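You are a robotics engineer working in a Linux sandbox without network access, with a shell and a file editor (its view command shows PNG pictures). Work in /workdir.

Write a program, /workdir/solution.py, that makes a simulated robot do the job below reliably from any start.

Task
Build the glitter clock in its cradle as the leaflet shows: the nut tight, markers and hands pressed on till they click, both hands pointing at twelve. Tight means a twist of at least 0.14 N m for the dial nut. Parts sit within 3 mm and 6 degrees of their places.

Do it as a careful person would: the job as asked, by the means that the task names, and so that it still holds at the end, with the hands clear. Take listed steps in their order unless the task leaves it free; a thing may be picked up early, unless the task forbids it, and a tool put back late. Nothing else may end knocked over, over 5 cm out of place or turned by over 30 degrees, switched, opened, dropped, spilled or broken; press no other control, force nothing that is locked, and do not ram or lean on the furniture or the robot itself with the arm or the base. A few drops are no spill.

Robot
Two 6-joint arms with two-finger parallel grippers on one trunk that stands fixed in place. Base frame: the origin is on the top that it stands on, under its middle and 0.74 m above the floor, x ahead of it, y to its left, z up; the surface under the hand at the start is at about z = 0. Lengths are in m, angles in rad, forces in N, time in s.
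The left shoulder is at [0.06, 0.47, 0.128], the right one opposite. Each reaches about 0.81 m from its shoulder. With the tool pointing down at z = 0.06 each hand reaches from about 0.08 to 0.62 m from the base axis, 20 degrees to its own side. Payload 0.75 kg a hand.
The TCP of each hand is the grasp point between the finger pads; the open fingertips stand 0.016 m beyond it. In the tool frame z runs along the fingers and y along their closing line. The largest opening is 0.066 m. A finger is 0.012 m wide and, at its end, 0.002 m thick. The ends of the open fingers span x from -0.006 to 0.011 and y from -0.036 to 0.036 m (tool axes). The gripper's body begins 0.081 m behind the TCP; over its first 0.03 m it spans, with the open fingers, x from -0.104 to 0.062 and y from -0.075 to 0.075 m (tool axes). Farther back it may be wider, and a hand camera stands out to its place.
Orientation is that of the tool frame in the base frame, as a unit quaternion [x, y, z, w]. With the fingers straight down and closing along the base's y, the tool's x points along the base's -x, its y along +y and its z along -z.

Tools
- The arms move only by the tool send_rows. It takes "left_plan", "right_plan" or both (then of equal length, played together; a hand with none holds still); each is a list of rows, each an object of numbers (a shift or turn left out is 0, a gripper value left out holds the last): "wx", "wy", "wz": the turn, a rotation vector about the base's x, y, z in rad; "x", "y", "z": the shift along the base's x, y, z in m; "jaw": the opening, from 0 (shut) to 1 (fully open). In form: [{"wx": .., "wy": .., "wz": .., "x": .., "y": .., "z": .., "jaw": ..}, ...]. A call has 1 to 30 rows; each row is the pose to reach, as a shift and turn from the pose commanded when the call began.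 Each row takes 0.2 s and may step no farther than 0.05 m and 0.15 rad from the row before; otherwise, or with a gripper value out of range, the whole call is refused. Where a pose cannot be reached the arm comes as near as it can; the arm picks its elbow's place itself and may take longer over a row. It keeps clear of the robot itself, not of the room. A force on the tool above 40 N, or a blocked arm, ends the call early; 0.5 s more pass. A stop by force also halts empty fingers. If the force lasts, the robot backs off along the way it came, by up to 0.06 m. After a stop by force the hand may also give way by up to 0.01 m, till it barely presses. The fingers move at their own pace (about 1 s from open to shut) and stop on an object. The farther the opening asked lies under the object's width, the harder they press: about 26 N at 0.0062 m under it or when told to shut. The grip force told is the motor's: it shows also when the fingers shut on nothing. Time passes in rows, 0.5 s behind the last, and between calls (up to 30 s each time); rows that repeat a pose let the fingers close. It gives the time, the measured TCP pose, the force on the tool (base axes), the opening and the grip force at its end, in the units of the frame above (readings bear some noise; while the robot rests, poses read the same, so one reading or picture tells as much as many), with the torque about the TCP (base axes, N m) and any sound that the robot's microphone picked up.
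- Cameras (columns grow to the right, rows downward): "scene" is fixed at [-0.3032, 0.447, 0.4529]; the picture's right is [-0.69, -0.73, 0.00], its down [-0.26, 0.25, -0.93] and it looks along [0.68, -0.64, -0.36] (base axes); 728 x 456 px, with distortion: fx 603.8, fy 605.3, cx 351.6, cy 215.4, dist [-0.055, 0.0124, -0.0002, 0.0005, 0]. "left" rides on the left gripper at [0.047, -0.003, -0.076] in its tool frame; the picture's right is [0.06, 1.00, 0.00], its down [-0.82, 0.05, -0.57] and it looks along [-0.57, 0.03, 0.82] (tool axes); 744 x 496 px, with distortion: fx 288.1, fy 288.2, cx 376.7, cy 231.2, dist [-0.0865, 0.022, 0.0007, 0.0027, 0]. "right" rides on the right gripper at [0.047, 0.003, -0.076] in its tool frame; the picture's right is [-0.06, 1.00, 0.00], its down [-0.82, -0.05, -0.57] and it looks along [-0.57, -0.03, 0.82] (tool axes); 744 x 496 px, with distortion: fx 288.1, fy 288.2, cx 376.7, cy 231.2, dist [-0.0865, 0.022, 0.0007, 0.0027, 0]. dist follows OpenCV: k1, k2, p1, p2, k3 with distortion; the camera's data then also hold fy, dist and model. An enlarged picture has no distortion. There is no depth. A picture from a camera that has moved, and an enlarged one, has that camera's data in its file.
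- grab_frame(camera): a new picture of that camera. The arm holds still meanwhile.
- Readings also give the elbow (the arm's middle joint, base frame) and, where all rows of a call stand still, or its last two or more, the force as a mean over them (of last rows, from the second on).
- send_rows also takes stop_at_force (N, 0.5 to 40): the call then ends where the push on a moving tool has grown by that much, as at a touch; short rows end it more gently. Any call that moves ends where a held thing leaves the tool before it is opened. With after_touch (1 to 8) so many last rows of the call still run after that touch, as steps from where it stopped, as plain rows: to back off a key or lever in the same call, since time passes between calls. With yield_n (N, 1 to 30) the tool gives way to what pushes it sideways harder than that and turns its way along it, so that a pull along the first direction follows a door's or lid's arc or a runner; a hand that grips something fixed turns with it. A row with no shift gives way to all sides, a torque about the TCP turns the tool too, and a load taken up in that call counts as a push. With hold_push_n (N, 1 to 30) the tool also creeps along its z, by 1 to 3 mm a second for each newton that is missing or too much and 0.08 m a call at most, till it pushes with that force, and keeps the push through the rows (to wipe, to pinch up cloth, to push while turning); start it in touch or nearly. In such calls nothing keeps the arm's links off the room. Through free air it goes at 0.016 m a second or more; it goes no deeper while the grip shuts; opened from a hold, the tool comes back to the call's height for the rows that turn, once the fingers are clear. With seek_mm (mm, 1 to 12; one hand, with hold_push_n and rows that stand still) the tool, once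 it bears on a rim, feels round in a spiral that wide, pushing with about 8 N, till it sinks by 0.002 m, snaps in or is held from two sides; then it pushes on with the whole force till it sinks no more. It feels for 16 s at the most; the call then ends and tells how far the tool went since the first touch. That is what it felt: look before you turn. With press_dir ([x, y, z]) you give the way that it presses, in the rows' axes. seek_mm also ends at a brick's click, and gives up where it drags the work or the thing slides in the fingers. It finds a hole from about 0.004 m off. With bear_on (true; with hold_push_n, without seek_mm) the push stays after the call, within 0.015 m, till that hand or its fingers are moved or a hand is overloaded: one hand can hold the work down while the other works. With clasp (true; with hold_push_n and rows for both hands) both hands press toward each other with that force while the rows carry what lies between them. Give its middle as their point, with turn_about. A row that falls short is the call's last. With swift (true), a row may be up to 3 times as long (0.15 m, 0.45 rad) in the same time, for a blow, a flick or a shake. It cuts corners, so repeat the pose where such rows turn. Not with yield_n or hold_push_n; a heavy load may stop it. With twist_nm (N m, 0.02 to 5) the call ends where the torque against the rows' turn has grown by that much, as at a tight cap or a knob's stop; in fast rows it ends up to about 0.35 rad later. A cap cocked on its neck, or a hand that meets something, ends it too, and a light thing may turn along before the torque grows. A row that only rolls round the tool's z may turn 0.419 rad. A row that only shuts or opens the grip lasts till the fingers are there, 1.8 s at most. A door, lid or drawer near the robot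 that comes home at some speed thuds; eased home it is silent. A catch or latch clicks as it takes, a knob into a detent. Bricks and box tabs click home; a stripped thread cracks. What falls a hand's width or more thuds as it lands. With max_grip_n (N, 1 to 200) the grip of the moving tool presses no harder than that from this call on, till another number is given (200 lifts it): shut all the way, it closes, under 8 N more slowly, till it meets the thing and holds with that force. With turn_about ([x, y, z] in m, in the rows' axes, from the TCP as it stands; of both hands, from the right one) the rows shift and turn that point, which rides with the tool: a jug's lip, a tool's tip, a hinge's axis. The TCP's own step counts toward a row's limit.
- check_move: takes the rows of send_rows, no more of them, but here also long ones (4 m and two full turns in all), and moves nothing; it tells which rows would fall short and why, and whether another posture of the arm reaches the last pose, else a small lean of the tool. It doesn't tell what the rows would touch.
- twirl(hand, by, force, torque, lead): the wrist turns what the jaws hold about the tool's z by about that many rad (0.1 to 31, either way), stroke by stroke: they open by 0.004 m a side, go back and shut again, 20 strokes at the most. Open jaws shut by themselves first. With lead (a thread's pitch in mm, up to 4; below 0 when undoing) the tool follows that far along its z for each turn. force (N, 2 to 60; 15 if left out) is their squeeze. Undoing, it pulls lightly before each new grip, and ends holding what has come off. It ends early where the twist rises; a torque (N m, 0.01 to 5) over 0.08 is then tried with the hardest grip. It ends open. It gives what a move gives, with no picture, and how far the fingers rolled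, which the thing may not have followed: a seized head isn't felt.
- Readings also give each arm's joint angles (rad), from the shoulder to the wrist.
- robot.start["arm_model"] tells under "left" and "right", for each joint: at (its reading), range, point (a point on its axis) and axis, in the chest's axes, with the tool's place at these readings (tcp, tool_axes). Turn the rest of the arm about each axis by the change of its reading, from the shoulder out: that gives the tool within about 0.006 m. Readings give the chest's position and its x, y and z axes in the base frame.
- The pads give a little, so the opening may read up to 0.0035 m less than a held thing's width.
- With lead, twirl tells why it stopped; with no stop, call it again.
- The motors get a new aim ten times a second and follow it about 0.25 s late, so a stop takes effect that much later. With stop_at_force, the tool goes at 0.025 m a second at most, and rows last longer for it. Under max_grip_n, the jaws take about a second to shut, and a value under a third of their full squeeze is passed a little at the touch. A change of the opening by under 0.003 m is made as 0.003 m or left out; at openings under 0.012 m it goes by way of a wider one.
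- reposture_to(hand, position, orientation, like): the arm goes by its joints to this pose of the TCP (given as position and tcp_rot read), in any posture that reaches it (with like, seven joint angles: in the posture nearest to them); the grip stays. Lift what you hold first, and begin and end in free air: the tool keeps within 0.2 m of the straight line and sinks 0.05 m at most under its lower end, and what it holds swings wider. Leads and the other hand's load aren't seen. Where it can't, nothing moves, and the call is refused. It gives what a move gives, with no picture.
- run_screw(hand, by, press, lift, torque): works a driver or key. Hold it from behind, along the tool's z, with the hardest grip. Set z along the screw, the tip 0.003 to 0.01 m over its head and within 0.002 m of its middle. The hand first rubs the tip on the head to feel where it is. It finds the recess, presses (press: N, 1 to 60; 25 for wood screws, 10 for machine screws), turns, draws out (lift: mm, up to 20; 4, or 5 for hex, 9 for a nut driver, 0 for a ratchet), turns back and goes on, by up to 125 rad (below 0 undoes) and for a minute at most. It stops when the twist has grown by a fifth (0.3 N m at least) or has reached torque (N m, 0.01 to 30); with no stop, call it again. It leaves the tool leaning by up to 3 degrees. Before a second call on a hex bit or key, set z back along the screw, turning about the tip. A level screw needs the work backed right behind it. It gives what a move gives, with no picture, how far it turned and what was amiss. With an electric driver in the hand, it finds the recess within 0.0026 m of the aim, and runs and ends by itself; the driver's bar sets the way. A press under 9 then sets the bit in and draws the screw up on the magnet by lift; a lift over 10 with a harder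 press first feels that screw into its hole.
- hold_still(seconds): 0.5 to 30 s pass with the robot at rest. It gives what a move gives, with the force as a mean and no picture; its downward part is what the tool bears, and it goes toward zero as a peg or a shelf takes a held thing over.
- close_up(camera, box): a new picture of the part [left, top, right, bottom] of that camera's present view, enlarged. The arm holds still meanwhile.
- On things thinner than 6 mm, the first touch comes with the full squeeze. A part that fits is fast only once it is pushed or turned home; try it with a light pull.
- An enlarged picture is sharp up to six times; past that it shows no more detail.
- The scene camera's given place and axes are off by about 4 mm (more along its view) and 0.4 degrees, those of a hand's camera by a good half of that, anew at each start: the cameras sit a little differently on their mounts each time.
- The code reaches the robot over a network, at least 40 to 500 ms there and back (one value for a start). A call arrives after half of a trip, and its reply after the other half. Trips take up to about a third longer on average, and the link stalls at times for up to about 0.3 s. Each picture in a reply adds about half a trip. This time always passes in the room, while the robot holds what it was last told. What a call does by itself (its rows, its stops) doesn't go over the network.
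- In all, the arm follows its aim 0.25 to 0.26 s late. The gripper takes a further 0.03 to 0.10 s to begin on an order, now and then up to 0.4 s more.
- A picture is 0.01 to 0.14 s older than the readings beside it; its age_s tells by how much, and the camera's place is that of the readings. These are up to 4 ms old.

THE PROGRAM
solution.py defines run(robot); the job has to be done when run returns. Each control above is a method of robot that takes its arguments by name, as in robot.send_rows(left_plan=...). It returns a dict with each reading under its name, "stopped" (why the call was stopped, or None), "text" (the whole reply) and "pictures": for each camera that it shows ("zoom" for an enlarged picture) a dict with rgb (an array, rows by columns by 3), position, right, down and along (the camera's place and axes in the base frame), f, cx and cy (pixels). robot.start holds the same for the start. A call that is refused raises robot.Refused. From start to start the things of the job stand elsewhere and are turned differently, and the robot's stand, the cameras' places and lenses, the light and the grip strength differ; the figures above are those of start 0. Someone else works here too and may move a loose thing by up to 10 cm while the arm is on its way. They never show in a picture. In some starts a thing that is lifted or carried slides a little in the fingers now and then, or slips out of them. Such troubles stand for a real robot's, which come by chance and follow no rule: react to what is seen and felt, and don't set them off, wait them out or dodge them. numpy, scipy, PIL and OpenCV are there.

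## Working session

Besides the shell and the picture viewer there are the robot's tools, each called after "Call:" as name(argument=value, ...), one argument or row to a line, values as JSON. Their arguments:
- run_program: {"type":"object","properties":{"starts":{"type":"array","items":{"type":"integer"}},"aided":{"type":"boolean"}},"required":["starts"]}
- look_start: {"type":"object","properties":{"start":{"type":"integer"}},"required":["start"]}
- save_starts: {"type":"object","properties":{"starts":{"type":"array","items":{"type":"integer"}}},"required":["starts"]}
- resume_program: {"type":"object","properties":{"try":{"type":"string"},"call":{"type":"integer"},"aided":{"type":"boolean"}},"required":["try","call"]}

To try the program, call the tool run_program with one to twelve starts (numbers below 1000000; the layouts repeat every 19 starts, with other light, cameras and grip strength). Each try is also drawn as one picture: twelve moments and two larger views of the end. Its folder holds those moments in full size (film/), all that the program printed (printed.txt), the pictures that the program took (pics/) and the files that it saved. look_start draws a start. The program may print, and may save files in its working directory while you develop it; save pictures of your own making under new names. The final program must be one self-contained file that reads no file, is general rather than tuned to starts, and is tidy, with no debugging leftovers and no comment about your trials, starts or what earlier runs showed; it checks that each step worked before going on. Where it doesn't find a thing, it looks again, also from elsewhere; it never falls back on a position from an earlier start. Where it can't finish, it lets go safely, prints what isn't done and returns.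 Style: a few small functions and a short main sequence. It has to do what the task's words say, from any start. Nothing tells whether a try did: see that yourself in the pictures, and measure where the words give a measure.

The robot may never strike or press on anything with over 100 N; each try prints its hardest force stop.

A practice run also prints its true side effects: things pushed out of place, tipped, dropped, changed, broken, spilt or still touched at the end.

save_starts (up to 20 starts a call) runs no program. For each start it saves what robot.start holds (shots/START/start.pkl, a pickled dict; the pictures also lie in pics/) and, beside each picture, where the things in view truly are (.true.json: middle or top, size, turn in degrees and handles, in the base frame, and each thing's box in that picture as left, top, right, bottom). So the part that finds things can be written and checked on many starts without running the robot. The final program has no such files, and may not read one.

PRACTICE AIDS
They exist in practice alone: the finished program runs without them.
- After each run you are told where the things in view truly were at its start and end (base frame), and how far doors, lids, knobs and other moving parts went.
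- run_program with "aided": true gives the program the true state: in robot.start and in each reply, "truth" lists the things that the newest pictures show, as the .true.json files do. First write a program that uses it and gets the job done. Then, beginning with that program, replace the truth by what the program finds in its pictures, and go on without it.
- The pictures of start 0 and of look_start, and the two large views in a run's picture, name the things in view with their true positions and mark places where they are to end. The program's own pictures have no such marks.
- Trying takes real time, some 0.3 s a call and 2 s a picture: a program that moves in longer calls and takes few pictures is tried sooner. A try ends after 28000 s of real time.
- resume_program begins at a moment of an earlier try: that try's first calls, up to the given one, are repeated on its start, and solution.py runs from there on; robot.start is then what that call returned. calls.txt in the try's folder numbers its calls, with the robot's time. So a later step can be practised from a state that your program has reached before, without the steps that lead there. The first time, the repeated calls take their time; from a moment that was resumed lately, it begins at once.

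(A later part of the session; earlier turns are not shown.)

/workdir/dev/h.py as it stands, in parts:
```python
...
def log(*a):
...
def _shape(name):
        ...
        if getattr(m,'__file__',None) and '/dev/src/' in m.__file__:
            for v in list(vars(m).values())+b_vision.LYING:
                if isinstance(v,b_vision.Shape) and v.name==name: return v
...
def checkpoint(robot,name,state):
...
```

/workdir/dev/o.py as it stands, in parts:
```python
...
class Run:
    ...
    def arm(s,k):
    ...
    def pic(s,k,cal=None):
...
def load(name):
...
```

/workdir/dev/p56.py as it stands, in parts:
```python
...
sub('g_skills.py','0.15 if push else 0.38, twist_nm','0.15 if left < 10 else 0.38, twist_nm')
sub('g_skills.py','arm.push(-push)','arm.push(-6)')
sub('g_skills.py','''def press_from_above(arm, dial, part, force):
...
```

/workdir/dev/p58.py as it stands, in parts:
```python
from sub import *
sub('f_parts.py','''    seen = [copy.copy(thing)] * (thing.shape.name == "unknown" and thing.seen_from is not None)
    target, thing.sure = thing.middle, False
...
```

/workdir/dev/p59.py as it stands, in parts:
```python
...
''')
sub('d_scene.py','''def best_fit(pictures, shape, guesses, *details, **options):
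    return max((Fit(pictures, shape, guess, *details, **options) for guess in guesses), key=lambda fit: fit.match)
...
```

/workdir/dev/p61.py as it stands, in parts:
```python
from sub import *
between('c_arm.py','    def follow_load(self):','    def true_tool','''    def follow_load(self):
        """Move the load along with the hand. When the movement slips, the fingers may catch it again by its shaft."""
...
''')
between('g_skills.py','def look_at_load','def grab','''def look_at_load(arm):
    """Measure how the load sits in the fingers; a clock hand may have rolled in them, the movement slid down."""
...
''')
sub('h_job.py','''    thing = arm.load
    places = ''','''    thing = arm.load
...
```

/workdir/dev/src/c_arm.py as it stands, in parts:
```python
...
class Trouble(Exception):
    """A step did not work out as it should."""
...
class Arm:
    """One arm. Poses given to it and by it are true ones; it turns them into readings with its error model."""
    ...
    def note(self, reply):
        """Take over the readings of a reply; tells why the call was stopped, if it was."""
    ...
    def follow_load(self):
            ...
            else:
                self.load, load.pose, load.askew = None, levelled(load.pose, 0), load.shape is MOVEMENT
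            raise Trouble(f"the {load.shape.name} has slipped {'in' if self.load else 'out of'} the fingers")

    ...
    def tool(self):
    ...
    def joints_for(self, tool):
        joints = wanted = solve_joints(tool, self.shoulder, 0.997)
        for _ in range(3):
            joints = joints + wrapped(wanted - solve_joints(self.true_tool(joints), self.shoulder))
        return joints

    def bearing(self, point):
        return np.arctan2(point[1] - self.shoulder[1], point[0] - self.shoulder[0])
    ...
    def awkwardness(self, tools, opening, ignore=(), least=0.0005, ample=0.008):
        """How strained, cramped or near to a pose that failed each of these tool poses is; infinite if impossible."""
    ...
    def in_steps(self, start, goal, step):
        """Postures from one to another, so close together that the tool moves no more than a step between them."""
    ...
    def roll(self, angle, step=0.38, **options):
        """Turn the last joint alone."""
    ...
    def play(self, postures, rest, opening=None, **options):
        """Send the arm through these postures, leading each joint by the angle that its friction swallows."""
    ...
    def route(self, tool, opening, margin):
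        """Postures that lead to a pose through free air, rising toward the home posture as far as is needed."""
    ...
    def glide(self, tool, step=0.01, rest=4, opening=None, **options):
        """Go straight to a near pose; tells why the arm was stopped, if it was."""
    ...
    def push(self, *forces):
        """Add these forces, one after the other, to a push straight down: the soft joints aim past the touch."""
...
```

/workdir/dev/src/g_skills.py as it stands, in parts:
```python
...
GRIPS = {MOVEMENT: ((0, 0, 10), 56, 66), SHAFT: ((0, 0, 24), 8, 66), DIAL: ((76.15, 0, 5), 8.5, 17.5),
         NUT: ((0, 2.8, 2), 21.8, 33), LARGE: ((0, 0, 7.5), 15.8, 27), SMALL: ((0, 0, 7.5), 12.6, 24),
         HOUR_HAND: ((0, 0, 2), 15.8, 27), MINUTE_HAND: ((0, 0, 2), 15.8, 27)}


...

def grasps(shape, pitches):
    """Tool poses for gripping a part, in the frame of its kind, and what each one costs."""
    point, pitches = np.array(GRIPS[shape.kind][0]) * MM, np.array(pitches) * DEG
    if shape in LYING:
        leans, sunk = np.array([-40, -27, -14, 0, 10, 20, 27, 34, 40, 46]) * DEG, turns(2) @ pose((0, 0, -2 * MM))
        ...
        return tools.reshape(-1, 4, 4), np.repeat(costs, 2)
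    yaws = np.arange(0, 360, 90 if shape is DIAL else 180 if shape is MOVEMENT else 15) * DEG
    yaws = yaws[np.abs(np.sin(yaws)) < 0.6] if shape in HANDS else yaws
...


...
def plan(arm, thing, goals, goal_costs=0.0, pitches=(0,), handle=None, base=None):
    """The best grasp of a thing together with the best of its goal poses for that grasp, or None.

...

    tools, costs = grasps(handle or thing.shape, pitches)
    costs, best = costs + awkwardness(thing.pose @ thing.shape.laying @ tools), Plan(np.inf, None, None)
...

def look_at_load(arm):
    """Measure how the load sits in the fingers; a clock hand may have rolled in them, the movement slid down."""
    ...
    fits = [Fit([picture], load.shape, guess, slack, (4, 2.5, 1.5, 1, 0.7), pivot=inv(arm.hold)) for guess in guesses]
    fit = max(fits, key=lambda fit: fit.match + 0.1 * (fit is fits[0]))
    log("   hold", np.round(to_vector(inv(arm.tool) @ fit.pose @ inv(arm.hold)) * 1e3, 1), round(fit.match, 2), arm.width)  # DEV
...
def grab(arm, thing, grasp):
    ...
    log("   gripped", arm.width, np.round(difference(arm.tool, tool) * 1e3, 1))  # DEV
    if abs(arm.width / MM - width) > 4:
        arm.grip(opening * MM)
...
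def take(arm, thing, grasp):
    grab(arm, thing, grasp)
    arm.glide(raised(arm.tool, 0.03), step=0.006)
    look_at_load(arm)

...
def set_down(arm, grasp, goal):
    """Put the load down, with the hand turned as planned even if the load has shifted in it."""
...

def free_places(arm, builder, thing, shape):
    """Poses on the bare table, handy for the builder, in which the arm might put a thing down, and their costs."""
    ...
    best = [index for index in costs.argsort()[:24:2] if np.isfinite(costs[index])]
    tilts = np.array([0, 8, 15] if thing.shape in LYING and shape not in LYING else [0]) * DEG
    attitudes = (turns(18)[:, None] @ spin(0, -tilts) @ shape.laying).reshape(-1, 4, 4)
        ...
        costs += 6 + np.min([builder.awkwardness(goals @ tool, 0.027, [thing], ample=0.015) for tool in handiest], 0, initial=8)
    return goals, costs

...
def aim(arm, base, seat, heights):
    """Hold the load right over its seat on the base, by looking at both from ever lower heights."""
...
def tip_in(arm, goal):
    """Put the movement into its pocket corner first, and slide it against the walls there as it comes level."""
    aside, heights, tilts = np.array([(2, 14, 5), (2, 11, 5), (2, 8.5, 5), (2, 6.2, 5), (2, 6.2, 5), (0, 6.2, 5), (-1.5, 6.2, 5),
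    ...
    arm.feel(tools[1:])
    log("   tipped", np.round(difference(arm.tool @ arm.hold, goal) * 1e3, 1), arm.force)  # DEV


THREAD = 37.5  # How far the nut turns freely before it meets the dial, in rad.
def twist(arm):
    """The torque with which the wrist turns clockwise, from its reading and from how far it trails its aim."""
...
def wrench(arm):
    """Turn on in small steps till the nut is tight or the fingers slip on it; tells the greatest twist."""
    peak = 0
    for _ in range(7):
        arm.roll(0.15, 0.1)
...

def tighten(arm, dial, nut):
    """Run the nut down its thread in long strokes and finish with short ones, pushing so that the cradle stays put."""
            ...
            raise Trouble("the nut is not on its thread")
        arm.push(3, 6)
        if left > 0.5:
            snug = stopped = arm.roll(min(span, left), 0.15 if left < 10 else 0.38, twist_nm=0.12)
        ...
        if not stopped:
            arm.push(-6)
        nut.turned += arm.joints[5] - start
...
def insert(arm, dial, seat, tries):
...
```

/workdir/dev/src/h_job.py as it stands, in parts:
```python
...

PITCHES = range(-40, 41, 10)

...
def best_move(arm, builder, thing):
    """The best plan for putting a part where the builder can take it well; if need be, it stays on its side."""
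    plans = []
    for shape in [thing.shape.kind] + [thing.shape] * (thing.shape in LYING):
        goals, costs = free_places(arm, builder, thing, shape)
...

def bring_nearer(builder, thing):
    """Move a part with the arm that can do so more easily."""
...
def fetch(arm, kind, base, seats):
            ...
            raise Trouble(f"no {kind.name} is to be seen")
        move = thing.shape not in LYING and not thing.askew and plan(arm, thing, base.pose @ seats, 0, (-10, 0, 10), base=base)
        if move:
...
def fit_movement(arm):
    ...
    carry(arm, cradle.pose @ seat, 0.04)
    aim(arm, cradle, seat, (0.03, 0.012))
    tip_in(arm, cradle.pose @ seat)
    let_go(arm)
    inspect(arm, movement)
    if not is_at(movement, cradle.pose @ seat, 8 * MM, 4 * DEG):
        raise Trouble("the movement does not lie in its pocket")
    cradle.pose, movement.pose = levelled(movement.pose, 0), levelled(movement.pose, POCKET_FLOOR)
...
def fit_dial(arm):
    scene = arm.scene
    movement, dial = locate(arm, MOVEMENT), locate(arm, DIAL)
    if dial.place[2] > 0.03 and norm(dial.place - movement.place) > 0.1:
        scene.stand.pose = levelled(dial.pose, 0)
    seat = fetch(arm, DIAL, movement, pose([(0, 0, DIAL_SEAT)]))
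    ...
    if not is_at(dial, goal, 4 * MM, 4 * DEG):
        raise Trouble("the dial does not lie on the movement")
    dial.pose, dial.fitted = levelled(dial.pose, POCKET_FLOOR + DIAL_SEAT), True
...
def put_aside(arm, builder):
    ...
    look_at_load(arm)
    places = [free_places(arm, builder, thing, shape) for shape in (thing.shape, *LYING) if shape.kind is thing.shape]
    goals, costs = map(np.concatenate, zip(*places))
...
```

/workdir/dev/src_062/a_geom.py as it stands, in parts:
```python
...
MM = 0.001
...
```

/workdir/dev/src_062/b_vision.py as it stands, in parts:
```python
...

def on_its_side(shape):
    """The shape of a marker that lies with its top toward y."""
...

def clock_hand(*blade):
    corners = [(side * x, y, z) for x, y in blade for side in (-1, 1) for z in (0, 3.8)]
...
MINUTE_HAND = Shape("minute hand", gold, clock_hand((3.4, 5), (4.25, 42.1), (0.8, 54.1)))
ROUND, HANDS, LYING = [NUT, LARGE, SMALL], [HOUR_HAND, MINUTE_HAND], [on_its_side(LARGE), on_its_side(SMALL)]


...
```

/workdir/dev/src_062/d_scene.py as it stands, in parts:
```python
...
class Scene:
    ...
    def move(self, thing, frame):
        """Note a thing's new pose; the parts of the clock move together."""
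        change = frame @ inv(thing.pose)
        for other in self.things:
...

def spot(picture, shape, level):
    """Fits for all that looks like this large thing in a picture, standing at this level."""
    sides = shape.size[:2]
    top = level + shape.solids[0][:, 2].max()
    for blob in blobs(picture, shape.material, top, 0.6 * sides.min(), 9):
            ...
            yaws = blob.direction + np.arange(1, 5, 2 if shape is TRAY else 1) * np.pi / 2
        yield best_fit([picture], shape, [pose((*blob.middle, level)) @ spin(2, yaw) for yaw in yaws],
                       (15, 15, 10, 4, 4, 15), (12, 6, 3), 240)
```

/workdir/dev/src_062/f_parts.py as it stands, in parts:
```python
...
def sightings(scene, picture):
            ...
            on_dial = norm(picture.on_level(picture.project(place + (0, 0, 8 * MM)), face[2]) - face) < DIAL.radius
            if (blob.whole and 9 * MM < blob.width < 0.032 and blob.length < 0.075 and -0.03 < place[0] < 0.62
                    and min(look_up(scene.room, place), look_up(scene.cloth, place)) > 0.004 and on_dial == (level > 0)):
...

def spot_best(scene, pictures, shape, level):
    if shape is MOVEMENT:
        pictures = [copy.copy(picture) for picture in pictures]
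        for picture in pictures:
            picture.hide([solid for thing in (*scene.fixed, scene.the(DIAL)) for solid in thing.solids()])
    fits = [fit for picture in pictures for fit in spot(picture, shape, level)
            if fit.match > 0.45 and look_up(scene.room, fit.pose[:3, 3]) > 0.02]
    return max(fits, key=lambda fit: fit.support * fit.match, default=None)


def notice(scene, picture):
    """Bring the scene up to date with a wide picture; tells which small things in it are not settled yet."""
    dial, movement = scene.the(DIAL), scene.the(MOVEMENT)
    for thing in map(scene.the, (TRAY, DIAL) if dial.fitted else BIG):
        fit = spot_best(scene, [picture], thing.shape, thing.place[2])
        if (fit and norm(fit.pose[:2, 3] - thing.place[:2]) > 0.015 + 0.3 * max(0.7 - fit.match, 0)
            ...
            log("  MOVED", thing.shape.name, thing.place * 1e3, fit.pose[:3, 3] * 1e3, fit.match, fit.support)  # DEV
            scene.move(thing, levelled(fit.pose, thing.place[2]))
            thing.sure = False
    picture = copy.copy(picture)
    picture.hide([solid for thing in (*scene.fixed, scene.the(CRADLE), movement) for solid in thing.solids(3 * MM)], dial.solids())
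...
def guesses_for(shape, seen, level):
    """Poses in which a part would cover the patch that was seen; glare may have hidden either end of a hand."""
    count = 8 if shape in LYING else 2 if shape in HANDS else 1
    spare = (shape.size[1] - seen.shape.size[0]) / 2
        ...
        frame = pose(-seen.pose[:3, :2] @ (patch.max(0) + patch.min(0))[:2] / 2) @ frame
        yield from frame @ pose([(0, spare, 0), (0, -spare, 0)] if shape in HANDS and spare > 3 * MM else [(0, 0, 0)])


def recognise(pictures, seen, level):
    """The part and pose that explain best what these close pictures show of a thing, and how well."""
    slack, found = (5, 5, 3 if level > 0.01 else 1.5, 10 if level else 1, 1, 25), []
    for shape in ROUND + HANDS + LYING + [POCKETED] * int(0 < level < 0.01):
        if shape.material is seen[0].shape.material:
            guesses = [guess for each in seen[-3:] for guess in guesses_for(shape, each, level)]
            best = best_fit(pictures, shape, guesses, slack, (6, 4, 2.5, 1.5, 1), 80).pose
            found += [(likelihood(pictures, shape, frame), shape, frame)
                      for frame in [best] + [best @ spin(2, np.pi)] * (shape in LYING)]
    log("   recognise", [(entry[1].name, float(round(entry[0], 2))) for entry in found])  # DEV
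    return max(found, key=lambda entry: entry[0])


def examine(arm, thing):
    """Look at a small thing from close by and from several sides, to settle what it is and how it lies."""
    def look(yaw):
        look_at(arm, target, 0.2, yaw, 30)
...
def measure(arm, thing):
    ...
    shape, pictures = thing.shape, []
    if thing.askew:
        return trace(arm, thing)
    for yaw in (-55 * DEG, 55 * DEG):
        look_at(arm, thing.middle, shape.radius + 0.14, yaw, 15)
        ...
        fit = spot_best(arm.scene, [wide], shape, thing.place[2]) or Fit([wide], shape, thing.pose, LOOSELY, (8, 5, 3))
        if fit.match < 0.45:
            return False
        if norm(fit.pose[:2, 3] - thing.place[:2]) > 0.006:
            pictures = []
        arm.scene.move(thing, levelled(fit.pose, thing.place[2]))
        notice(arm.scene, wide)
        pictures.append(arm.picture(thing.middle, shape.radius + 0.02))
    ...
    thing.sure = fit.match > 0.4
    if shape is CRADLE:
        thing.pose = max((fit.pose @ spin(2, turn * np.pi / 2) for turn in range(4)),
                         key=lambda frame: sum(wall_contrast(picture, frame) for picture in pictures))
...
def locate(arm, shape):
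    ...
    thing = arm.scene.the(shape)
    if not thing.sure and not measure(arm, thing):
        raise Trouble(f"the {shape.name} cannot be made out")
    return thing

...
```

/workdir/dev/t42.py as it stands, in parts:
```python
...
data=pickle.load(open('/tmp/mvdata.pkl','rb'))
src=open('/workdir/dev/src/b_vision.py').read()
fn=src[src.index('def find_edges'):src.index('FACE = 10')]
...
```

```bash
cd /workdir/dev; cp -r src src_064; cat sub.py; cat > p62.py <<'E'
from sub import *
# shapes
between('b_vision.py','def on_its_side(shape):','def clock_hand','''def laid(name, shape, laying):
    """The shape of a part in another attitude."""
    return Shape(f"{name} {shape.name}", shape.material, [moved(laying, solid) for solid in shape.solids], kind=shape, laying=laying)


''')
sub('b_vision.py','''ROUND, HANDS, LYING = [NUT, LARGE, SMALL], [HOUR_HAND, MINUTE_HAND], [on_its_side(LARGE), on_its_side(SMALL)]
''','''HUB = Shape("hub", gold, MINUTE_HAND.solids[:1])
ROUND, HANDS = [NUT, LARGE, SMALL], [HOUR_HAND, MINUTE_HAND]
LYING = [laid("lying", shape, pose((0, -shape.height / 2, shape.radius)) @ spin(0, -np.pi / 2)) for shape in (LARGE, SMALL)]
OVERTURNED = [laid("overturned", hand, pose((0, 0, 8.8 * MM)) @ spin(0, -5 * DEG) @ spin(1, np.pi)) for hand in HANDS]
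EDGEWISE = [laid(f"edgewise ({side})", hand, pose((-side * 4.15 * MM, 0, HUB.radius)) @ spin(0, -7 * DEG) @ spin(1, side * np.pi / 2))
            for hand in HANDS for side in (-1, 1)]
TOPPLED = LYING + OVERTURNED + EDGEWISE
''')
sub('h.py','+b_vision.LYING','+b_vision.TOPPLED')
# the fallen dial
sub('c_arm.py','levelled(load.pose, 0), load.shape is MOVEMENT','levelled(load.pose, 0), load.shape in (MOVEMENT, DIAL)')
sub('d_scene.py','''def spot(picture, shape, level):
    """Fits for all that looks like this large thing in a picture, standing at this level."""
    sides = shape.size[:2]
''','''def spot(picture, shape, level, tilt=0):
    """Fits for all that looks like this large thing in a picture, at about this level and tilt."""
    sides, leans = shape.size[:2], [turn @ spin(0, tilt) @ inv(turn) for turn in turns(6 if tilt else 1)]
''')
sub('d_scene.py','''[pose((*blob.middle, level)) @ spin(2, yaw) for yaw in yaws],
                       (15, 15, 10, 4, 4, 15), (12, 6, 3), 240)''','''[pose((*blob.middle, level)) @ lean @ spin(2, yaw) for lean in leans for yaw in yaws],
                       (15, 15, 10, 4, 4, 15), (12,) * (3 if tilt else 1) + (6, 3), 240)''')
sub('d_scene.py','''        """Note a thing's new pose; the parts of the clock move together."""
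''','''        """Note a thing's new pose; the parts of the clock move together, and by less than an eighth of a turn."""
        if thing.fitted:
            frame = min(frame @ turns(4), key=lambda each: abs(heading(inv(thing.pose) @ each)))
''')
between('f_parts.py','def spot_best(','def notice','''def spot_best(scene, pictures, shape, level):
    """The best fit for a large thing; a fallen dial may lie on the table or on its stand, or lean on something."""
    dial, restings = scene.the(DIAL), [(level, 0)]
    if shape is MOVEMENT:
        pictures = [copy.copy(picture) for picture in pictures]
        for picture in pictures:
            picture.hide([solid for thing in (*scene.fixed, dial) for solid in thing.solids()])
    if shape is DIAL and dial and dial.askew:
        restings += [(0, 0), (STAND.height, 0), (0.032, 22 * DEG)]
    fits = [fit for picture in pictures for resting in restings for fit in spot(picture, shape, *resting)
            if fit.match > 0.45 and look_up(scene.room, fit.pose[:3, 3]) > 0.02]
    return max(fits, key=lambda fit: fit.support * fit.match, default=None)


''')
sub('f_parts.py','''            scene.move(thing, levelled(fit.pose, thing.place[2]))
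            thing.sure = False
''','''            thing.sure, thing.askew = False, thing.askew and thing is dial
            scene.move(thing, fit.pose if thing.askew else levelled(fit.pose, thing.place[2]))
''')
sub('f_parts.py','''    if thing.askew:
        return trace(arm, thing)
''','''    if thing.askew and shape is MOVEMENT:
        return trace(arm, thing)
''')
sub('f_parts.py','''        if fit.match < 0.45:
            return False
        if norm(fit.pose[:2, 3] - thing.place[:2]) > 0.006:
            pictures = []
        arm.scene.move(thing, levelled(fit.pose, thing.place[2]))
''','''        if fit.match < 0.45:
            return False
        if norm(fit.pose[:2, 3] - thing.place[:2]) > 0.006:
            pictures = []
        arm.scene.move(thing, fit.pose if thing.askew else levelled(fit.pose, thing.place[2]))
''')
sub('f_parts.py','''    if shape is CRADLE:
''','''    if shape is CRADLE and not thing.fitted:
''')
sub('f_parts.py','''    if not thing.sure and not measure(arm, thing):
        raise''','''    if not thing.sure and not measure(arm, thing):
        thing.askew = shape is not CRADLE and not thing.fitted
        raise''')
sub('f_parts.py','-0.03 < place[0] < 0.62','-0.03 < place[0] < 0.66')
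# recognising toppled hands
sub('f_parts.py','2 if shape in HANDS else 1','2 if shape.kind in HANDS else 1')
sub('f_parts.py','if shape in HANDS and spare > 3','if shape.kind in HANDS and spare > 3')
between('f_parts.py','def recognise(','def examine','''def recognise(pictures, seen, level):
    """The part and pose that explain best what these close pictures show of a thing, and how well."""
    slack, found = (5, 5, 3 if level > 0.01 else 1.5, 10 if level else 1, 1, 25), []
    for shape in ROUND + HANDS + [POCKETED] * int(0 < level < 0.01) + TOPPLED:
        if shape in OVERTURNED + EDGEWISE and not any(0.15 < match < 0.65 and kind is shape.kind for match, kind, _ in found):
            continue
        if shape.material is seen[0].shape.material:
            guesses = [guess for each in seen[-3:] for guess in guesses_for(shape, each, level)]
            best = best_fit(pictures, shape, guesses, slack, (6, 4, 2.5, 1.5, 1), 80).pose
            found += [(likelihood(pictures, shape, frame), shape, frame)
                      for frame in [best] + [best @ spin(2, np.pi)] * (shape in LYING)]
    log("   recognise", [(entry[1].name, float(round(entry[0], 2))) for entry in found])  # DEV
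    return max(found, key=lambda entry: entry[0] - 0.05 * (entry[1] in OVERTURNED + EDGEWISE))


''')
# grasps
sub('g_skills.py','''         HOUR_HAND: ((0, 0, 2), 15.8, 27), MINUTE_HAND: ((0, 0, 2), 15.8, 27)}
''','''         **dict.fromkeys(HANDS, ((0, 0, 2), 15.8, 27)), HUB: ((0, 0, 4.8), 15.8, 27)}
''')
between('g_skills.py','def grasps(','    if shape in LYING:','''def grasps(shape, pitches, handle=None):
    """Tool poses for gripping a part or a handle on it, in the frame of its kind, and what each one costs."""
    handle, pitches = handle or shape.kind, np.array(pitches) * DEG
''')
between('g_skills.py','    yaws = np.arange(0, 360, 90','Plan = ','''    yaws = np.arange(0, 360, 90 if handle is DIAL else 180 if handle is MOVEMENT or shape in TOPPLED and handle in HANDS else 15) * DEG
    yaws = yaws[np.abs(np.sin(yaws)) < 0.6] if handle in HANDS else yaws
    pitched = downward(-np.pi / 2, pitches) @ pose(np.outer(pitches, (-7 * MM, 0, 0)))
    tools = spin(2, yaws)[:, None, None] @ pose(np.array(GRIPS[handle][0]) * MM) @ turns(1 + (handle is DIAL))[:, None] @ pitched
    costs = (pitches / (15 * DEG)) ** 2 + (handle in HANDS) * 4 * np.sin(yaws)[:, None, None] ** 2 + 12 * (handle is HUB)
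    if shape in OVERTURNED and handle in HANDS:
        costs = np.minimum(((tools[..., 1, 2] + 0.65) / 0.1) ** 2, 3)
    return inv(shape.laying) @ tools.reshape(-1, 4, 4), np.broadcast_to(costs, tools.shape[:3]).ravel()


''')
sub('g_skills.py','grasps(handle or thing.shape, pitches)','grasps(thing.shape, pitches, handle)')
sub('g_skills.py','fit.match + 0.1 * (fit is fits[0]))','fit.match + (0.1 if load.shape in HANDS else 0.2) * (fit is fits[0]))')
sub('g_skills.py','''    if abs(arm.width / MM - width) > 4:''','''    if abs(arm.width / MM - (HUB.height / MM if shape in EDGEWISE else width)) > 4:''')
sub('g_skills.py','''    arm.glide(raised(arm.tool, 0.03), step=0.006)
    look_at_load(arm)''','''    arm.glide(raised(arm.tool, 0.045 if thing.shape is DIAL else 0.03), step=0.006)
    look_at_load(arm)''')
sub('g_skills.py','def free_places(','''def releases(shape):
    """How to let go of a part gripped in this attitude so that it ends upright: tilts (degrees), height (mm), cost."""
    if shape in OVERTURNED:
        return [(62, 0, 42, 0), (55, 0, 55, 0.5), (68, 0, 32, 2)]
    if shape in EDGEWISE:
        return [(0, 50, 12, 0), (0, -50, 12, 0)]
    return [(0, 0, 0, 0)] + [(-8, 0, 0, 0.6), (-15, 0, 0, 2.2)] * (shape in LYING)


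def free_places(''')
between('g_skills.py','    tilts = np.array([0, 8, 15]','    return goals, costs','''    about_x, about_y, heights, extra = np.tile(releases(shape.kind if shape in TOPPLED else thing.shape), (18, 1)).T
    attitudes = turns(18).repeat(len(extra) // 18, 0) @ spin(0, about_x * DEG) @ spin(1, about_y * DEG) @ shape.laying
    points = moved(attitudes, np.vstack(shape.kind.solids))
    attitudes[:, :3, 3] -= np.c_[(points.max(1) + points.min(1))[:, :2] / 2, points[..., 2].min(1) - heights * MM]
    goals, costs = (pose(spots[best])[:, None] @ attitudes).reshape(-1, 4, 4), (costs[best, None] + extra).ravel()
    if shape in TOPPLED and best:
        tools, grasp_costs = grasps(shape, [-40, 0, 40] if shape in OVERTURNED else [0])
        handiest = tools[grasp_costs.argsort()[:2]]
        costs += 6 + np.min([builder.awkwardness(goals @ tool, 0.027, [thing], ample=0.015) for tool in handiest], 0, initial=8)
''')
sub('g_skills.py','''    log("   tipped"''','''    return (arm.tool @ arm.hold - goal)[2, 3] < 3 * MM
    log("   tipped"''')
sub('g_skills.py','''    return (arm.tool @ arm.hold - goal)[2, 3] < 3 * MM
    log("   tipped", np.round(difference(arm.tool @ arm.hold, goal) * 1e3, 1), arm.force)  # DEV
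''','''    log("   tipped", np.round(difference(arm.tool @ arm.hold, goal) * 1e3, 1), arm.force)  # DEV
    return (arm.tool @ arm.hold - goal)[2, 3] < 3 * MM
''')
sub('g_skills.py','and slide it against the walls there as it comes level."""','sliding it against the walls as it comes level; tells if it is in."""')
between('g_skills.py','    peak = 0\n    for _ in range(7):','def tighten','''    twists = []
    for _ in range(7):
        arm.roll(0.15, 0.1)
        twists.append(twist(arm))
        log("    twist", round(twist(arm), 2), arm.width)  # DEV
        peak, firm = max(twists), sum(each > 0.17 for each in twists)
        if peak > 0.25 or firm >= 3 or firm and twists[-1] < peak - 0.06:
            break
    return peak


''')
sub('g_skills.py','''        arm.push(3, 6)
''','''        push = 6 if left > 0.5 else 10
        arm.push(push / 2, push)
''')
sub('g_skills.py','arm.push(-6)','arm.push(-push)')
# job
sub('h_job.py','PITCHES = range(-40, 41, 10)','PITCHES = range(-50, 51, 10)')
between('h_job.py','    plans = []\n','def bring_nearer','''    plans, kind = [], thing.shape.kind
    for shape in [kind] + [thing.shape] * (thing.shape in TOPPLED):
        goals, costs = free_places(arm, builder, thing, shape)
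        for handle in [SHAFT] if kind is MOVEMENT else [None] + [HUB] * (shape in HANDS + OVERTURNED and shape is thing.shape):
            plans.append(plan(arm, thing, goals, costs + 3 * (arm is not builder), PITCHES, handle))
    return min(filter(None, plans), key=lambda move: move.cost, default=None)


''')
sub('h_job.py','''        move = thing.shape not in LYING and not thing.askew and plan(''','''        ready = thing.shape not in TOPPLED and (kind is DIAL or not thing.askew)
        move = ready and plan(''')
sub('h_job.py','''    aim(arm, cradle, seat, (0.03, 0.012))
    tip_in(arm, cradle.pose @ seat)
''','''    for _ in range(3):
        aim(arm, cradle, seat, (0.03, 0.012))
        if tip_in(arm, cradle.pose @ seat):
            break
''')
sub('h_job.py','''        raise Trouble("the movement does not lie''','''        movement.pose, movement.sure, movement.askew = levelled(movement.pose, 0), False, True
        raise Trouble("the movement does not lie''')
sub('h_job.py','''    movement, dial = locate(arm, MOVEMENT), locate(arm, DIAL)
    if dial.place[2] > 0.03 and norm(dial.place - movement.place) > 0.1:
''','''    movement, dial = scene.the(MOVEMENT), locate(arm, DIAL)
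    if not movement.sure:
        scene.the(CRADLE).sure = False
        movement.sure = locate(arm, CRADLE).sure
    if dial.place[2] > 0.03 and not dial.askew:
''')
sub('h_job.py','''        raise Trouble("the dial does not lie''','''        dial.sure, dial.askew = False, True
        raise Trouble("the dial does not lie''')
sub('h_job.py','in (thing.shape, *LYING) if','in (thing.shape, *TOPPLED) if')
E
python3 p62.py; cat > t43.py <<'E'
from o import *
import re,f_parts
np.set_printoptions(linewidth=200,formatter={'float':lambda v:f'{v:5.1f}'})
for d in sorted(glob.glob('/workdir/runs/064_*')+glob.glob('/workdir/runs/054_*')):
    L=open(d+'/log.txt').read().split('\n'); r=None
    for i,l in enumerate(L):
        m=re.match(r'  examined (hour|minute) hand \[(.*)\] (-?\d+) ([\d.]+)',l)
        if not m: continue
        r=r or Run(os.path.basename(d))
        ks=[int(x.split()[1]) for x in L[max(i-9,0):i] if x.startswith('  pic')][-4:]
        if len(ks)<4 or ks[-1]-ks[0]!=3: continue
        ps=[r.pic(k) for k in (ks[1],ks[3])]; kind=HOUR_HAND if m[1]=='hour' else MINUTE_HAND
        mid=np.array(m[2].split(),float)*MM; T=pose(mid)@spin(2,int(m[3])*DEG)@pose(-kind.middle)
        out=[]
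        for sh in [kind]+[s for s in TOPPLED if s.kind is kind]:
            b=best_fit(ps,sh,[levelled(T,0)],(5,5,1.5,1,1,25),(6,4,2.5,1.5,1),80).pose; out.append(likelihood(ps,sh,b))
        print(d[-11:],m[1],m[4],np.round(out,2).tolist(),'!!' if np.argmax(out) else '')
E
python3 t43.py
```

```text
def sub(f,a,b,n=1):
    f='/workdir/dev/src/'+f; s=open(f).read(); assert s.count(a)==n,(f,a,s.count(a)); open(f,'w').write(s.replace(a,b))
def between(f,a,b,new):
    f='/workdir/dev/src/'+f; s=open(f).read(); i=s.index(a); j=s.index(b,i+1) if b else len(s); open(f,'w').write(s[:i]+new+s[j:])
054_start19 hour 0.71 [0.71, 0.54, 0.22, 0.17] 
054_start19 minute 0.8 [0.8, 0.43, 0.19, 0.35] 
054_start19 minute 0.83 [0.83, 0.57, 0.19, 0.25] 
054_start19 minute 0.77 [0.77, 0.57, 0.18, 0.26] 
054_start23 hour 0.8 [0.8, 0.59, 0.2, 0.21] 
054_start23 minute 0.82 [0.82, 0.45, 0.32, 0.35] 
054_start23 minute 0.81 [0.81, 0.61, 0.26, 0.28] 
054_start23 minute 0.85 [0.85, 0.4, 0.4, 0.21] 
054_start23 minute 0.68 [0.66, 0.54, 0.26, 0.3] 
054_start23 minute 0.62 [0.62, 0.5, 0.17, 0.22] 
054_start24 hour 0.94 [0.94, 0.42, 0.28, 0.45] 
054_start24 hour 0.85 [0.85, 0.54, 0.22, 0.33] 
054_start24 hour 0.76 [0.76, 0.61, 0.24, 0.2] 
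054_start24 minute 0.77 [0.77, 0.46, 0.39, 0.23] 
054_start25 hour 0.86 [0.86, 0.52, 0.3, 0.3] 
054_start25 minute 0.75 [0.76, 0.55, 0.27, 0.17] 
054_start26 hour 0.87 [0.86, 0.55, 0.35, 0.21] 
054_start26 minute 0.82 [0.82, 0.52, 0.26, 0.34] 
054_start26 minute 0.75 [0.75, 0.55, 0.25, 0.25] 
054_start27 hour 0.86 [0.85, 0.45, 0.31, 0.39] 
054_start27 hour 0.54 [0.54, 0.48, 0.41, 0.24] 
054_start27 hour 0.54 [0.53, 0.41, 0.21, 0.22] 
054_start27 minute 0.79 [0.79, 0.43, 0.3, 0.28] 
054_start27 minute 0.76 [0.76, 0.69, 0.24, 0.23] 
054_start27 minute 0.85 [0.85, 0.63, 0.2, 0.22] 
054_start28 hour 0.86 [0.86, 0.5, 0.25, 0.36] 
054_start28 hour 0.82 [0.82, 0.64, 0.26, 0.25] 
054_start28 hour 0.73 [0.73, 0.61, 0.18, 0.21] 
054_start28 minute 0.85 [0.86, 0.6, 0.35, 0.2] 
064_start33 hour 0.75 [0.75, 0.47, 0.23, 0.25] 
064_start33 minute 0.79 [0.79, 0.65, 0.34, 0.29] 
064_start33 minute 0.65 [0.65, 0.6, 0.23, 0.27] 
064_start34 hour 0.65 [0.71, 0.43, 0.36, 0.24] 
064_start34 minute 0.87 [0.87, 0.4, 0.42, 0.24] 
064_start34 minute 0.71 [0.71, 0.61, 0.24, 0.25] 
064_start34 minute 0.66 [0.66, 0.39, 0.25, 0.24] 
064_start35 hour 0.85 [0.85, 0.48, 0.26, 0.44] 
064_start35 hour 0.66 [0.66, 0.64, 0.2, 0.19] 
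064_start35 hour 0.46 [0.45, 0.43, 0.19, 0.23] 
064_start35 minute 0.66 [0.66, 0.37, 0.43, 0.36] 
064_start35 minute 0.53 [0.53, 0.46, 0.28, 0.26] 
064_start36 hour 0.75 [0.75, 0.62, 0.23, 0.2] 
064_start36 minute 0.69 [0.69, 0.61, 0.17, 0.18] 
064_start37 hour 0.88 [0.87, 0.48, 0.31, 0.5] 
064_start37 hour 0.78 [0.78, 0.57, 0.22, 0.2] 
064_start37 minute 0.82 [0.82, 0.45, 0.34, 0.33] 
064_start37 minute 0.82 [0.82, 0.63, 0.17, 0.24] 
064_start37 minute 0.83 [0.83, 0.4, 0.33, 0.3] 
064_start38 hour 0.76 [0.76, 0.55, 0.25, 0.24] 
064_start38 minute 0.8 [0.8, 0.44, 0.23, 0.2] 
064_start38 minute 0.86 [0.86, 0.6, 0.23, 0.22] 
064_start38 minute 0.46 [0.46, 0.59, 0.26, 0.33] !!
064_start38 minute 0.51 [0.51, 0.68, 0.39, 0.25] !!
064_start38 minute 0.42 [0.41, 0.64, 0.25, 0.26] !!
064_start38 minute 0.45 [0.45, 0.71, 0.24, 0.22] !!
064_start38 minute 0.57 [0.57, 0.76, 0.21, 0.28] !!
064_start38 minute 0.58 [0.59, 0.75, 0.22, 0.27] !!
064_start38 minute 0.59 [0.59, 0.75, 0.21, 0.23] !!Traceback (most recent call last):
  File "/workdir/dev/p62.py", line 18, in <module>
    sub('h.py','+b_vision.LYING','+b_vision.TOPPLED')
    ~~~^^^^^^^^^^^^^^^^^^^^^^^^^^^^^^^^^^^^^^^^^^^^^^
  File "/workdir/dev/sub.py", line 2, in sub
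    f='/workdir/dev/src/'+f; s=open(f).read(); assert s.count(a)==n,(f,a,s.count(a)); open(f,'w').write(s.replace(a,b))
                               ~~~~^^^
FileNotFoundError: [Errno 2] No such file or directory: '/workdir/dev/src/h.py'
```

```bash
cd /workdir/dev; cp src_064/*.py src/; sed -i "s#sub('h.py'#sub('../h.py'#; s/0.15 < match < 0.65/0.15 < match < 0.7/" p62.py; python3 p62.py && cat > t44.py <<'E'
from o import *
np.set_printoptions(linewidth=200,formatter={'float':lambda v:f'{v:5.1f}'})
r=Run('064_start38')
for ks,mid,yaw in (((390,392),(550.3,101.2,4),-81),((394,396),(552.9,99.8,4.9),-82),((401,403),(198.9,-40.8,3.9),-97)):
    ps=[r.pic(k) for k in ks]; T=pose(np.array(mid)*MM)@spin(2,yaw*DEG)@pose(-MINUTE_HAND.middle)
    f=Fit(ps,OVERTURNED[1],levelled(T,0),(5,5,3,8,8,25),(6,4,2.5,1.5,1,.7),160); print(to_vector(spin(2,-heading(f.pose))@f.pose)*1e3,f.pose[2,3]*1e3,f.match,likelihood(ps,OVERTURNED[1],f.pose))
for s in OVERTURNED+EDGEWISE: print(s.name,[ (np.round(x[:,2].min()*1e3,1),np.round(x[:,2].max()*1e3,1)) for x in s.solids], s.middle*1e3)
# offline planning
st=load('064_start36_s17'); R,L=st['R'],st['L']; R.partner,L.partner=L,R; sc=R.scene
import time
for shape in (MINUTE_HAND,OVERTURNED[1],EDGEWISE[2],OVERTURNED[0]):
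  for xy,yaw in (((600,44),133),((550,101),-81),((200,-40),-97),((300,-100),20)):
    sc.things=[t for t in sc.things if t.fitted or t.shape in BIG]
    t=Thing(shape,pose(np.array([*xy,0])*MM)@spin(2,yaw*DEG)@pose(-shape.middle*(1,1,0))); sc.things.append(t); t0=time.time()
    builtins.log=lambda *a:None
    out=[]
    for a in (R,L):
        m=best_move(a,R,t)
        if m:
            g=t.pose@shape.laying@m.grasp; tool=m.goal@m.grasp
            out.append(f"{a.side} {m.cost:.1f} grasp-tilt {np.arccos(-g[2,2])/DEG:.0f} goal {m.goal[:3,3]*1e3} part-tilt {np.arccos(m.goal[2,2])/DEG:.0f} tool-tilt {np.arccos(-tool[2,2])/DEG:.0f}")
    print(shape.name,xy,yaw,out,round(time.time()-t0,1))
E
python3 t44.py
```

```text
[-24.5 536.3  -1.1   6.8  64.9  -0.2] -1.0598680115667207 0.5801956881208029 0.5967051735023332
[-19.0 538.5   0.6   0.8 -52.0   0.0] 0.60307266197169 0.6774210051034434 0.679928869484041
[ 11.2 179.9  -0.8  -0.2 -33.5  -0.0] -0.7536013536024824 0.6001595688676399 0.6343295686522463
overturned hour hand [(np.float64(-0.2), np.float64(9.5)), (np.float64(1.9), np.float64(8.4))] [  0.0  13.6   4.7]
overturned minute hand [(np.float64(-0.2), np.float64(9.5)), (np.float64(0.3), np.float64(8.4))] [  0.0  22.7   4.7]
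edgewise (-1) hour hand [(np.float64(0.0), np.float64(15.8)), (np.float64(0.7), np.float64(10.8))] [  0.0  13.9   7.9]
edgewise (1) hour hand [(np.float64(0.0), np.float64(15.8)), (np.float64(0.7), np.float64(10.8))] [ -0.0  13.9   7.9]
edgewise (-1) minute hand [(np.float64(0.0), np.float64(15.8)), (np.float64(-1.4), np.float64(10.7))] [  0.0  23.0   7.2]
edgewise (1) minute hand [(np.float64(0.0), np.float64(15.8)), (np.float64(-1.4), np.float64(10.7))] [ -0.0  23.0   7.2]
minute hand (600, 44) 133 ['left 23.6 grasp-tilt 30 goal [205.7 -81.6   0.0] part-tilt 0 tool-tilt 30'] 1.3
minute hand (550, 101) -81 ['right 18.4 grasp-tilt 50 goal [386.2 -103.0   0.0] part-tilt 0 tool-tilt 50', 'left 11.8 grasp-tilt 10 goal [146.2 -43.0   0.0] part-tilt 0 tool-tilt 10'] 3.5
minute hand (200, -40) -97 ['right 5.3 grasp-tilt 0 goal [177.2 -58.2   0.0] part-tilt 0 tool-tilt 0', 'left 8.2 grasp-tilt 0 goal [146.2 -23.0   0.0] part-tilt 0 tool-tilt 0'] 6.5
minute hand (300, -100) 20 ['right 5.4 grasp-tilt 0 goal [325.7 -141.6   0.0] part-tilt 0 tool-tilt 0', 'left 12.7 grasp-tilt 20 goal [206.2 -77.0   0.0] part-tilt 0 tool-tilt 20'] 6.1
overturned minute hand (600, 44) 133 ['left 33.2 grasp-tilt 30 goal [233.5 -16.7   9.0] part-tilt 175 tool-tilt 30'] 1.9
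overturned minute hand (550, 101) -81 ['right 36.9 grasp-tilt 50 goal [360.7 -110.3   9.0] part-tilt 175 tool-tilt 50', 'left 23.0 grasp-tilt 40 goal [200.7  -9.7   9.0] part-tilt 175 tool-tilt 40'] 3.4
overturned minute hand (200, -40) -97 ['right 15.3 grasp-tilt 40 goal [233.5 -76.7   9.0] part-tilt 175 tool-tilt 40', 'left 18.5 grasp-tilt 40 goal [177.7 -61.7   9.0] part-tilt 175 tool-tilt 40'] 8.9
overturned minute hand (300, -100) 20 ['right 15.1 grasp-tilt 40 goal [313.5 -136.7   9.0] part-tilt 175 tool-tilt 40', 'left 20.3 grasp-tilt 40 goal [180.7 -49.7   9.0] part-tilt 175 tool-tilt 40'] 7.3
edgewise (-1) minute hand (600, 44) 133 [] 0.9
edgewise (-1) minute hand (550, 101) -81 ['left 9.2 grasp-tilt 10 goal [179.4 -32.0  18.1] part-tilt 50 tool-tilt 43'] 1.8
edgewise (-1) minute hand (200, -40) -97 ['right 3.1 grasp-tilt 0 goal [175.5 -55.4  18.1] part-tilt 50 tool-tilt 41', 'left 6.4 grasp-tilt 0 goal [184.5 -44.6  18.1] part-tilt 50 tool-tilt 41'] 4.1
edgewise (-1) minute hand (300, -100) 20 ['right 3.2 grasp-tilt 0 goal [315.5 -135.4  18.1] part-tilt 50 tool-tilt 41', 'left 9.5 grasp-tilt 20 goal [203.2 -83.1  18.1] part-tilt 50 tool-tilt 42'] 3.2
overturned hour hand (600, 44) 133 ['left 33.2 grasp-tilt 30 goal [207.6  -9.7   9.0] part-tilt 175 tool-tilt 30'] 1.8
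overturned hour hand (550, 101) -81 ['right 36.4 grasp-tilt 50 goal [420.0 -66.4   9.0] part-tilt 175 tool-tilt 50', 'left 22.8 grasp-tilt 40 goal [188.6 -45.2   9.0] part-tilt 175 tool-tilt 40'] 3.1
overturned hour hand (200, -40) -97 ['right 15.2 grasp-tilt 40 goal [168.6 -45.2   9.0] part-tilt 175 tool-tilt 40', 'left 18.8 grasp-tilt 40 goal [146.6 -60.2   9.0] part-tilt 175 tool-tilt 40'] 9.0
overturned hour hand (300, -100) 20 ['right 15.3 grasp-tilt 40 goal [287.6 -149.7   9.0] part-tilt 175 tool-tilt 40', 'left 20.1 grasp-tilt 40 goal [148.6 -65.2   9.0] part-tilt 175 tool-tilt 40'] 8.0
```

```bash
cd /workdir/dev; cat > t45.py <<'E'
from o import *
np.set_printoptions(linewidth=200,formatter={'float':lambda v:f'{v:5.1f}'})
st=load('064_start36_s17'); R,L=st['R'],st['L']; R.partner,L.partner=L,R; sc=R.scene
shape=OVERTURNED[1]
sc.things=[t for t in sc.things if t.fitted or t.shape in BIG]
t=Thing(shape,pose(np.array([200,-40,0])*MM)@spin(2,-97*DEG)@pose(-shape.middle*(1,1,0))); sc.things.append(t)
tools,c=grasps(shape,PITCHES); a=R.awkwardness(t.pose@shape.laying@tools,.027,[t])
for i in np.argsort(c)[:5]: print(i,c[i],a[i],tools[i][:3,2],tools[i][:3,0],tools[i][:3,3]*1e3)
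goals,costs=free_places(R,R,t,MINUTE_HAND); print(goals.shape,np.unique(np.round(costs.reshape(12,-1).min(1),1)))
for i in np.argsort(c)[:4]:
    T=goals@tools[i]; j=R.joints_for(T); valid=((j > JOINT_LOW) & (j < JOINT_HIGH)).all(-1); g=R.gap(j,.027,[t]); aw=R.awkwardness(T,.027,[t])
    print(i,'valid',valid.sum(),'gap ok',(g>0).sum(),'both',(valid&(g>0)).sum(),'min',aw.min(), 'tilt',np.arccos(-T[:3,2,2])/DEG, 'low',R.points(j[:3],.027)[...,2].min(1)*1e3)
    k=aw.argmin(); print('    ',j[k],g[k]*1e3,T[k][:3,3]*1e3,k%3)
E
python3 t45.py
```

```text
9 0.0052018574033699545 3.3400913795327227 [  0.0  -0.6   0.8] [  0.0   0.8   0.6] [  0.0  -3.4   4.0]
12 0.0052018574033702745 2.916979481476243 [  0.0  -0.6   0.8] [ -0.0  -0.8  -0.6] [  0.0  -3.4   4.0]
11 1.3466312778793692 inf [  0.0  -0.7   0.7] [ -0.0  -0.7  -0.7] [  0.0  -3.7   2.5]
10 1.3466312778793719 2.734251870251997 [  0.0  -0.7   0.7] [  0.0   0.7   0.7] [  0.0  -3.7   2.5]
8 2.250000000000002 3.7179256408747947 [  0.0  -0.4   0.9] [  0.0   0.9   0.4] [  0.0  -2.7   5.2]
(648, 4, 4) [  0.1   0.3   0.5   0.6   0.7   0.8   0.9]
9 valid 268 gap ok 0 both 0 min inf tilt [ 83.0  90.0  77.0] low [-47.8 -48.6 -45.1]
     [  1.4   1.4  -1.2  -0.5   2.8  -0.6] -47.789351553420815 [180.0 -72.3  47.8] 0
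12 valid 260 gap ok 7 both 0 min inf tilt [ 83.0  90.0  77.0] low [ -3.1  -0.8  -3.5]
     [  1.4   1.4  -1.2  -0.5   2.8   2.5] -3.116726725012474 [180.0 -72.3  47.8] 0
11 valid 310 gap ok 501 both 194 min 0.760769605310637 tilt [ 73.0  80.0  67.0] low [ 12.0  13.0  12.7]
     [  1.0   0.8  -0.3   0.9   1.9  -2.4] 12.6516034895282 [131.7 -60.0  36.8] 2
10 valid 310 gap ok 0 both 0 min inf tilt [ 73.0  80.0  67.0] low [-27.3 -30.3 -22.8]
     [  1.4   1.3  -1.2  -0.4   2.7  -0.5] -27.342631549446715 [180.0 -71.1  46.8] 0
```

```bash
cd /workdir/dev; python3 - <<'E'
from sub import *
sub('g_skills.py','[(62, 0, 42, 0), (55, 0, 55, 0.5), (68, 0, 32, 2)]','[(62, 0, 54, 0), (55, 0, 62, 0.5), (68, 0, 45, 1)]')
sub('b_vision.py','@ spin(0, -7 * DEG) @','@ spin(0, -6 * DEG) @')
E
python3 t44.py | tail -16 | grep overturned; grep CHECKPOINT ../runs/064_start36/log.txt | tail -2; grep CHECKPOINT ../runs/064_start38/log.txt | tail -2;  grep CHECKPOINT ../runs/064_start29/log.txt
```

```text
overturned minute hand (600, 44) 133 ['left 33.2 grasp-tilt 30 goal [233.5 -16.7   9.0] part-tilt 175 tool-tilt 30'] 1.9
overturned minute hand (550, 101) -81 ['right 36.9 grasp-tilt 50 goal [360.7 -110.3   9.0] part-tilt 175 tool-tilt 50', 'left 23.0 grasp-tilt 40 goal [200.7  -9.7   9.0] part-tilt 175 tool-tilt 40'] 3.3
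overturned minute hand (200, -40) -97 ['right 6.1 grasp-tilt 40 goal [133.0 -79.4  61.0] part-tilt 62 tool-tilt 83', 'left 8.9 grasp-tilt 40 goal [205.5 -18.6  61.0] part-tilt 62 tool-tilt 83'] 8.4
overturned minute hand (300, -100) 20 ['right 5.7 grasp-tilt 40 goal [262.9 -124.3  61.0] part-tilt 62 tool-tilt 83', 'left 20.3 grasp-tilt 40 goal [180.7 -49.7   9.0] part-tilt 175 tool-tilt 40'] 7.1
overturned hour hand (600, 44) 133 ['left 32.7 grasp-tilt 30 goal [227.6 -49.7   9.0] part-tilt 175 tool-tilt 30'] 2.2
overturned hour hand (550, 101) -81 ['right 36.7 grasp-tilt 50 goal [417.6 -107.4   9.0] part-tilt 175 tool-tilt 50', 'left 23.0 grasp-tilt 40 goal [188.6 -25.2   9.0] part-tilt 175 tool-tilt 40'] 3.3
overturned hour hand (200, -40) -97 ['right 5.7 grasp-tilt 40 goal [260.1 -121.0  61.0] part-tilt 62 tool-tilt 83', 'left 9.1 grasp-tilt 40 goal [157.2 -59.4  61.0] part-tilt 62 tool-tilt 83'] 8.9
overturned hour hand (300, -100) 20 ['right 5.3 grasp-tilt 40 goal [280.1 -121.0  61.0] part-tilt 62 tool-tilt 83', 'left 19.9 grasp-tilt 40 goal [233.4 -60.2   9.0] part-tilt 175 tool-tilt 40'] 6.8
CHECKPOINT s16 call 945 t 1776.8
CHECKPOINT s17 call 984 t 1847.5
CHECKPOINT s16 call 1143 t 2393.8
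CHECKPOINT s17 call 1183 t 2475.3
CHECKPOINT s00 call 38 t 70.9
CHECKPOINT s01 call 79 t 151.2
```

```bash
cd /workdir/dev; cat > x3.py <<'E'
"""dev: induced mishaps"""
from x2 import *
import c_arm
START=int(os.getcwd().split('start')[-1]) if 'start' in os.getcwd() else 0
DROPS=[]  # [kind, travel number, fraction]
_travel=Arm.travel
def travel(self,tool,opening=None,step=0.035,margin=0.015):
    for d in DROPS:
        if self.load and self.load.shape is d[0]:
            d[1]-=1
            if d[1]==0:
                corners=self.route(tool,self.width,margin); P=np.vstack([self.in_steps(a,b,0.015) for a,b in zip(corners,corners[1:]) if norm(a-b)>0])
                n=max(int(len(P)*d[2]),1); load=self.load; self.load=None
                self.play(P[:n],0); self.play(P[n-1:n+2],0,self.width+0.012); self.play(self.joints[None],3,0); self.load=load
                log('INDUCED DROP',d[0].name,self.tool[:3,3]*1e3); self.note(self.reply)
    return _travel(self,tool,opening,step,margin)
Arm.travel=travel
def spoil(R,kind,mode):
    work_with(R); t=find(R,kind)
    if norm(t.place-R.shoulder)>.5: bring_nearer(R,t); work_with(R); t=find(R,kind)
    if mode=='over':
        t.shape=OVERTURNED[HANDS.index(kind)]; bring_nearer(R,t)
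    else:
        goals,costs=free_places(R,R,t,kind); goals=(pose((0,0,.016))@goals[:,None]@spin(0,np.array([80,88])*DEG)[:,None][0]@spin(2,np.array([-25,25])*DEG)); 
        m=plan(R,t,goals.reshape(-1,4,4),np.repeat(costs,2),(-50,-40,40,50))
        if m: take(R,t,m.grasp); set_down(R,m.grasp,m.goal)
    log('SPOILED',kind.name,mode)
E
cat > ../solution.py <<'E'
import sys; sys.path.insert(0,'/workdir/dev')
from x3 import *
cv2.setNumThreads(1); LIMIT[:]=1200,1500; quiet('settle')
def run(robot):
    robot,st,R,L=begin(robot)
    DROPS[:]={36:[[DIAL,1,.5]],39:[[DIAL,1,.25]],38:[[DIAL,1,.85],[HOUR_HAND,1,.5]]}.get(START,[])
    for i in (0,1,2,17,18):
        if i>=17 and START in (29,39): attempt(R,'spoil',spoil,HANDS[i-17],'over' if START==29 else 'edge')
        if not attempt(R,*STEPS[i]): log('FAILED',STEPS[i][0]); return
        st['done']=i+1; checkpoint(robot,f's{i:02d}',st)
    log('FINISHED',robot.t,robot.n)
E
```

```text
(no output)
```

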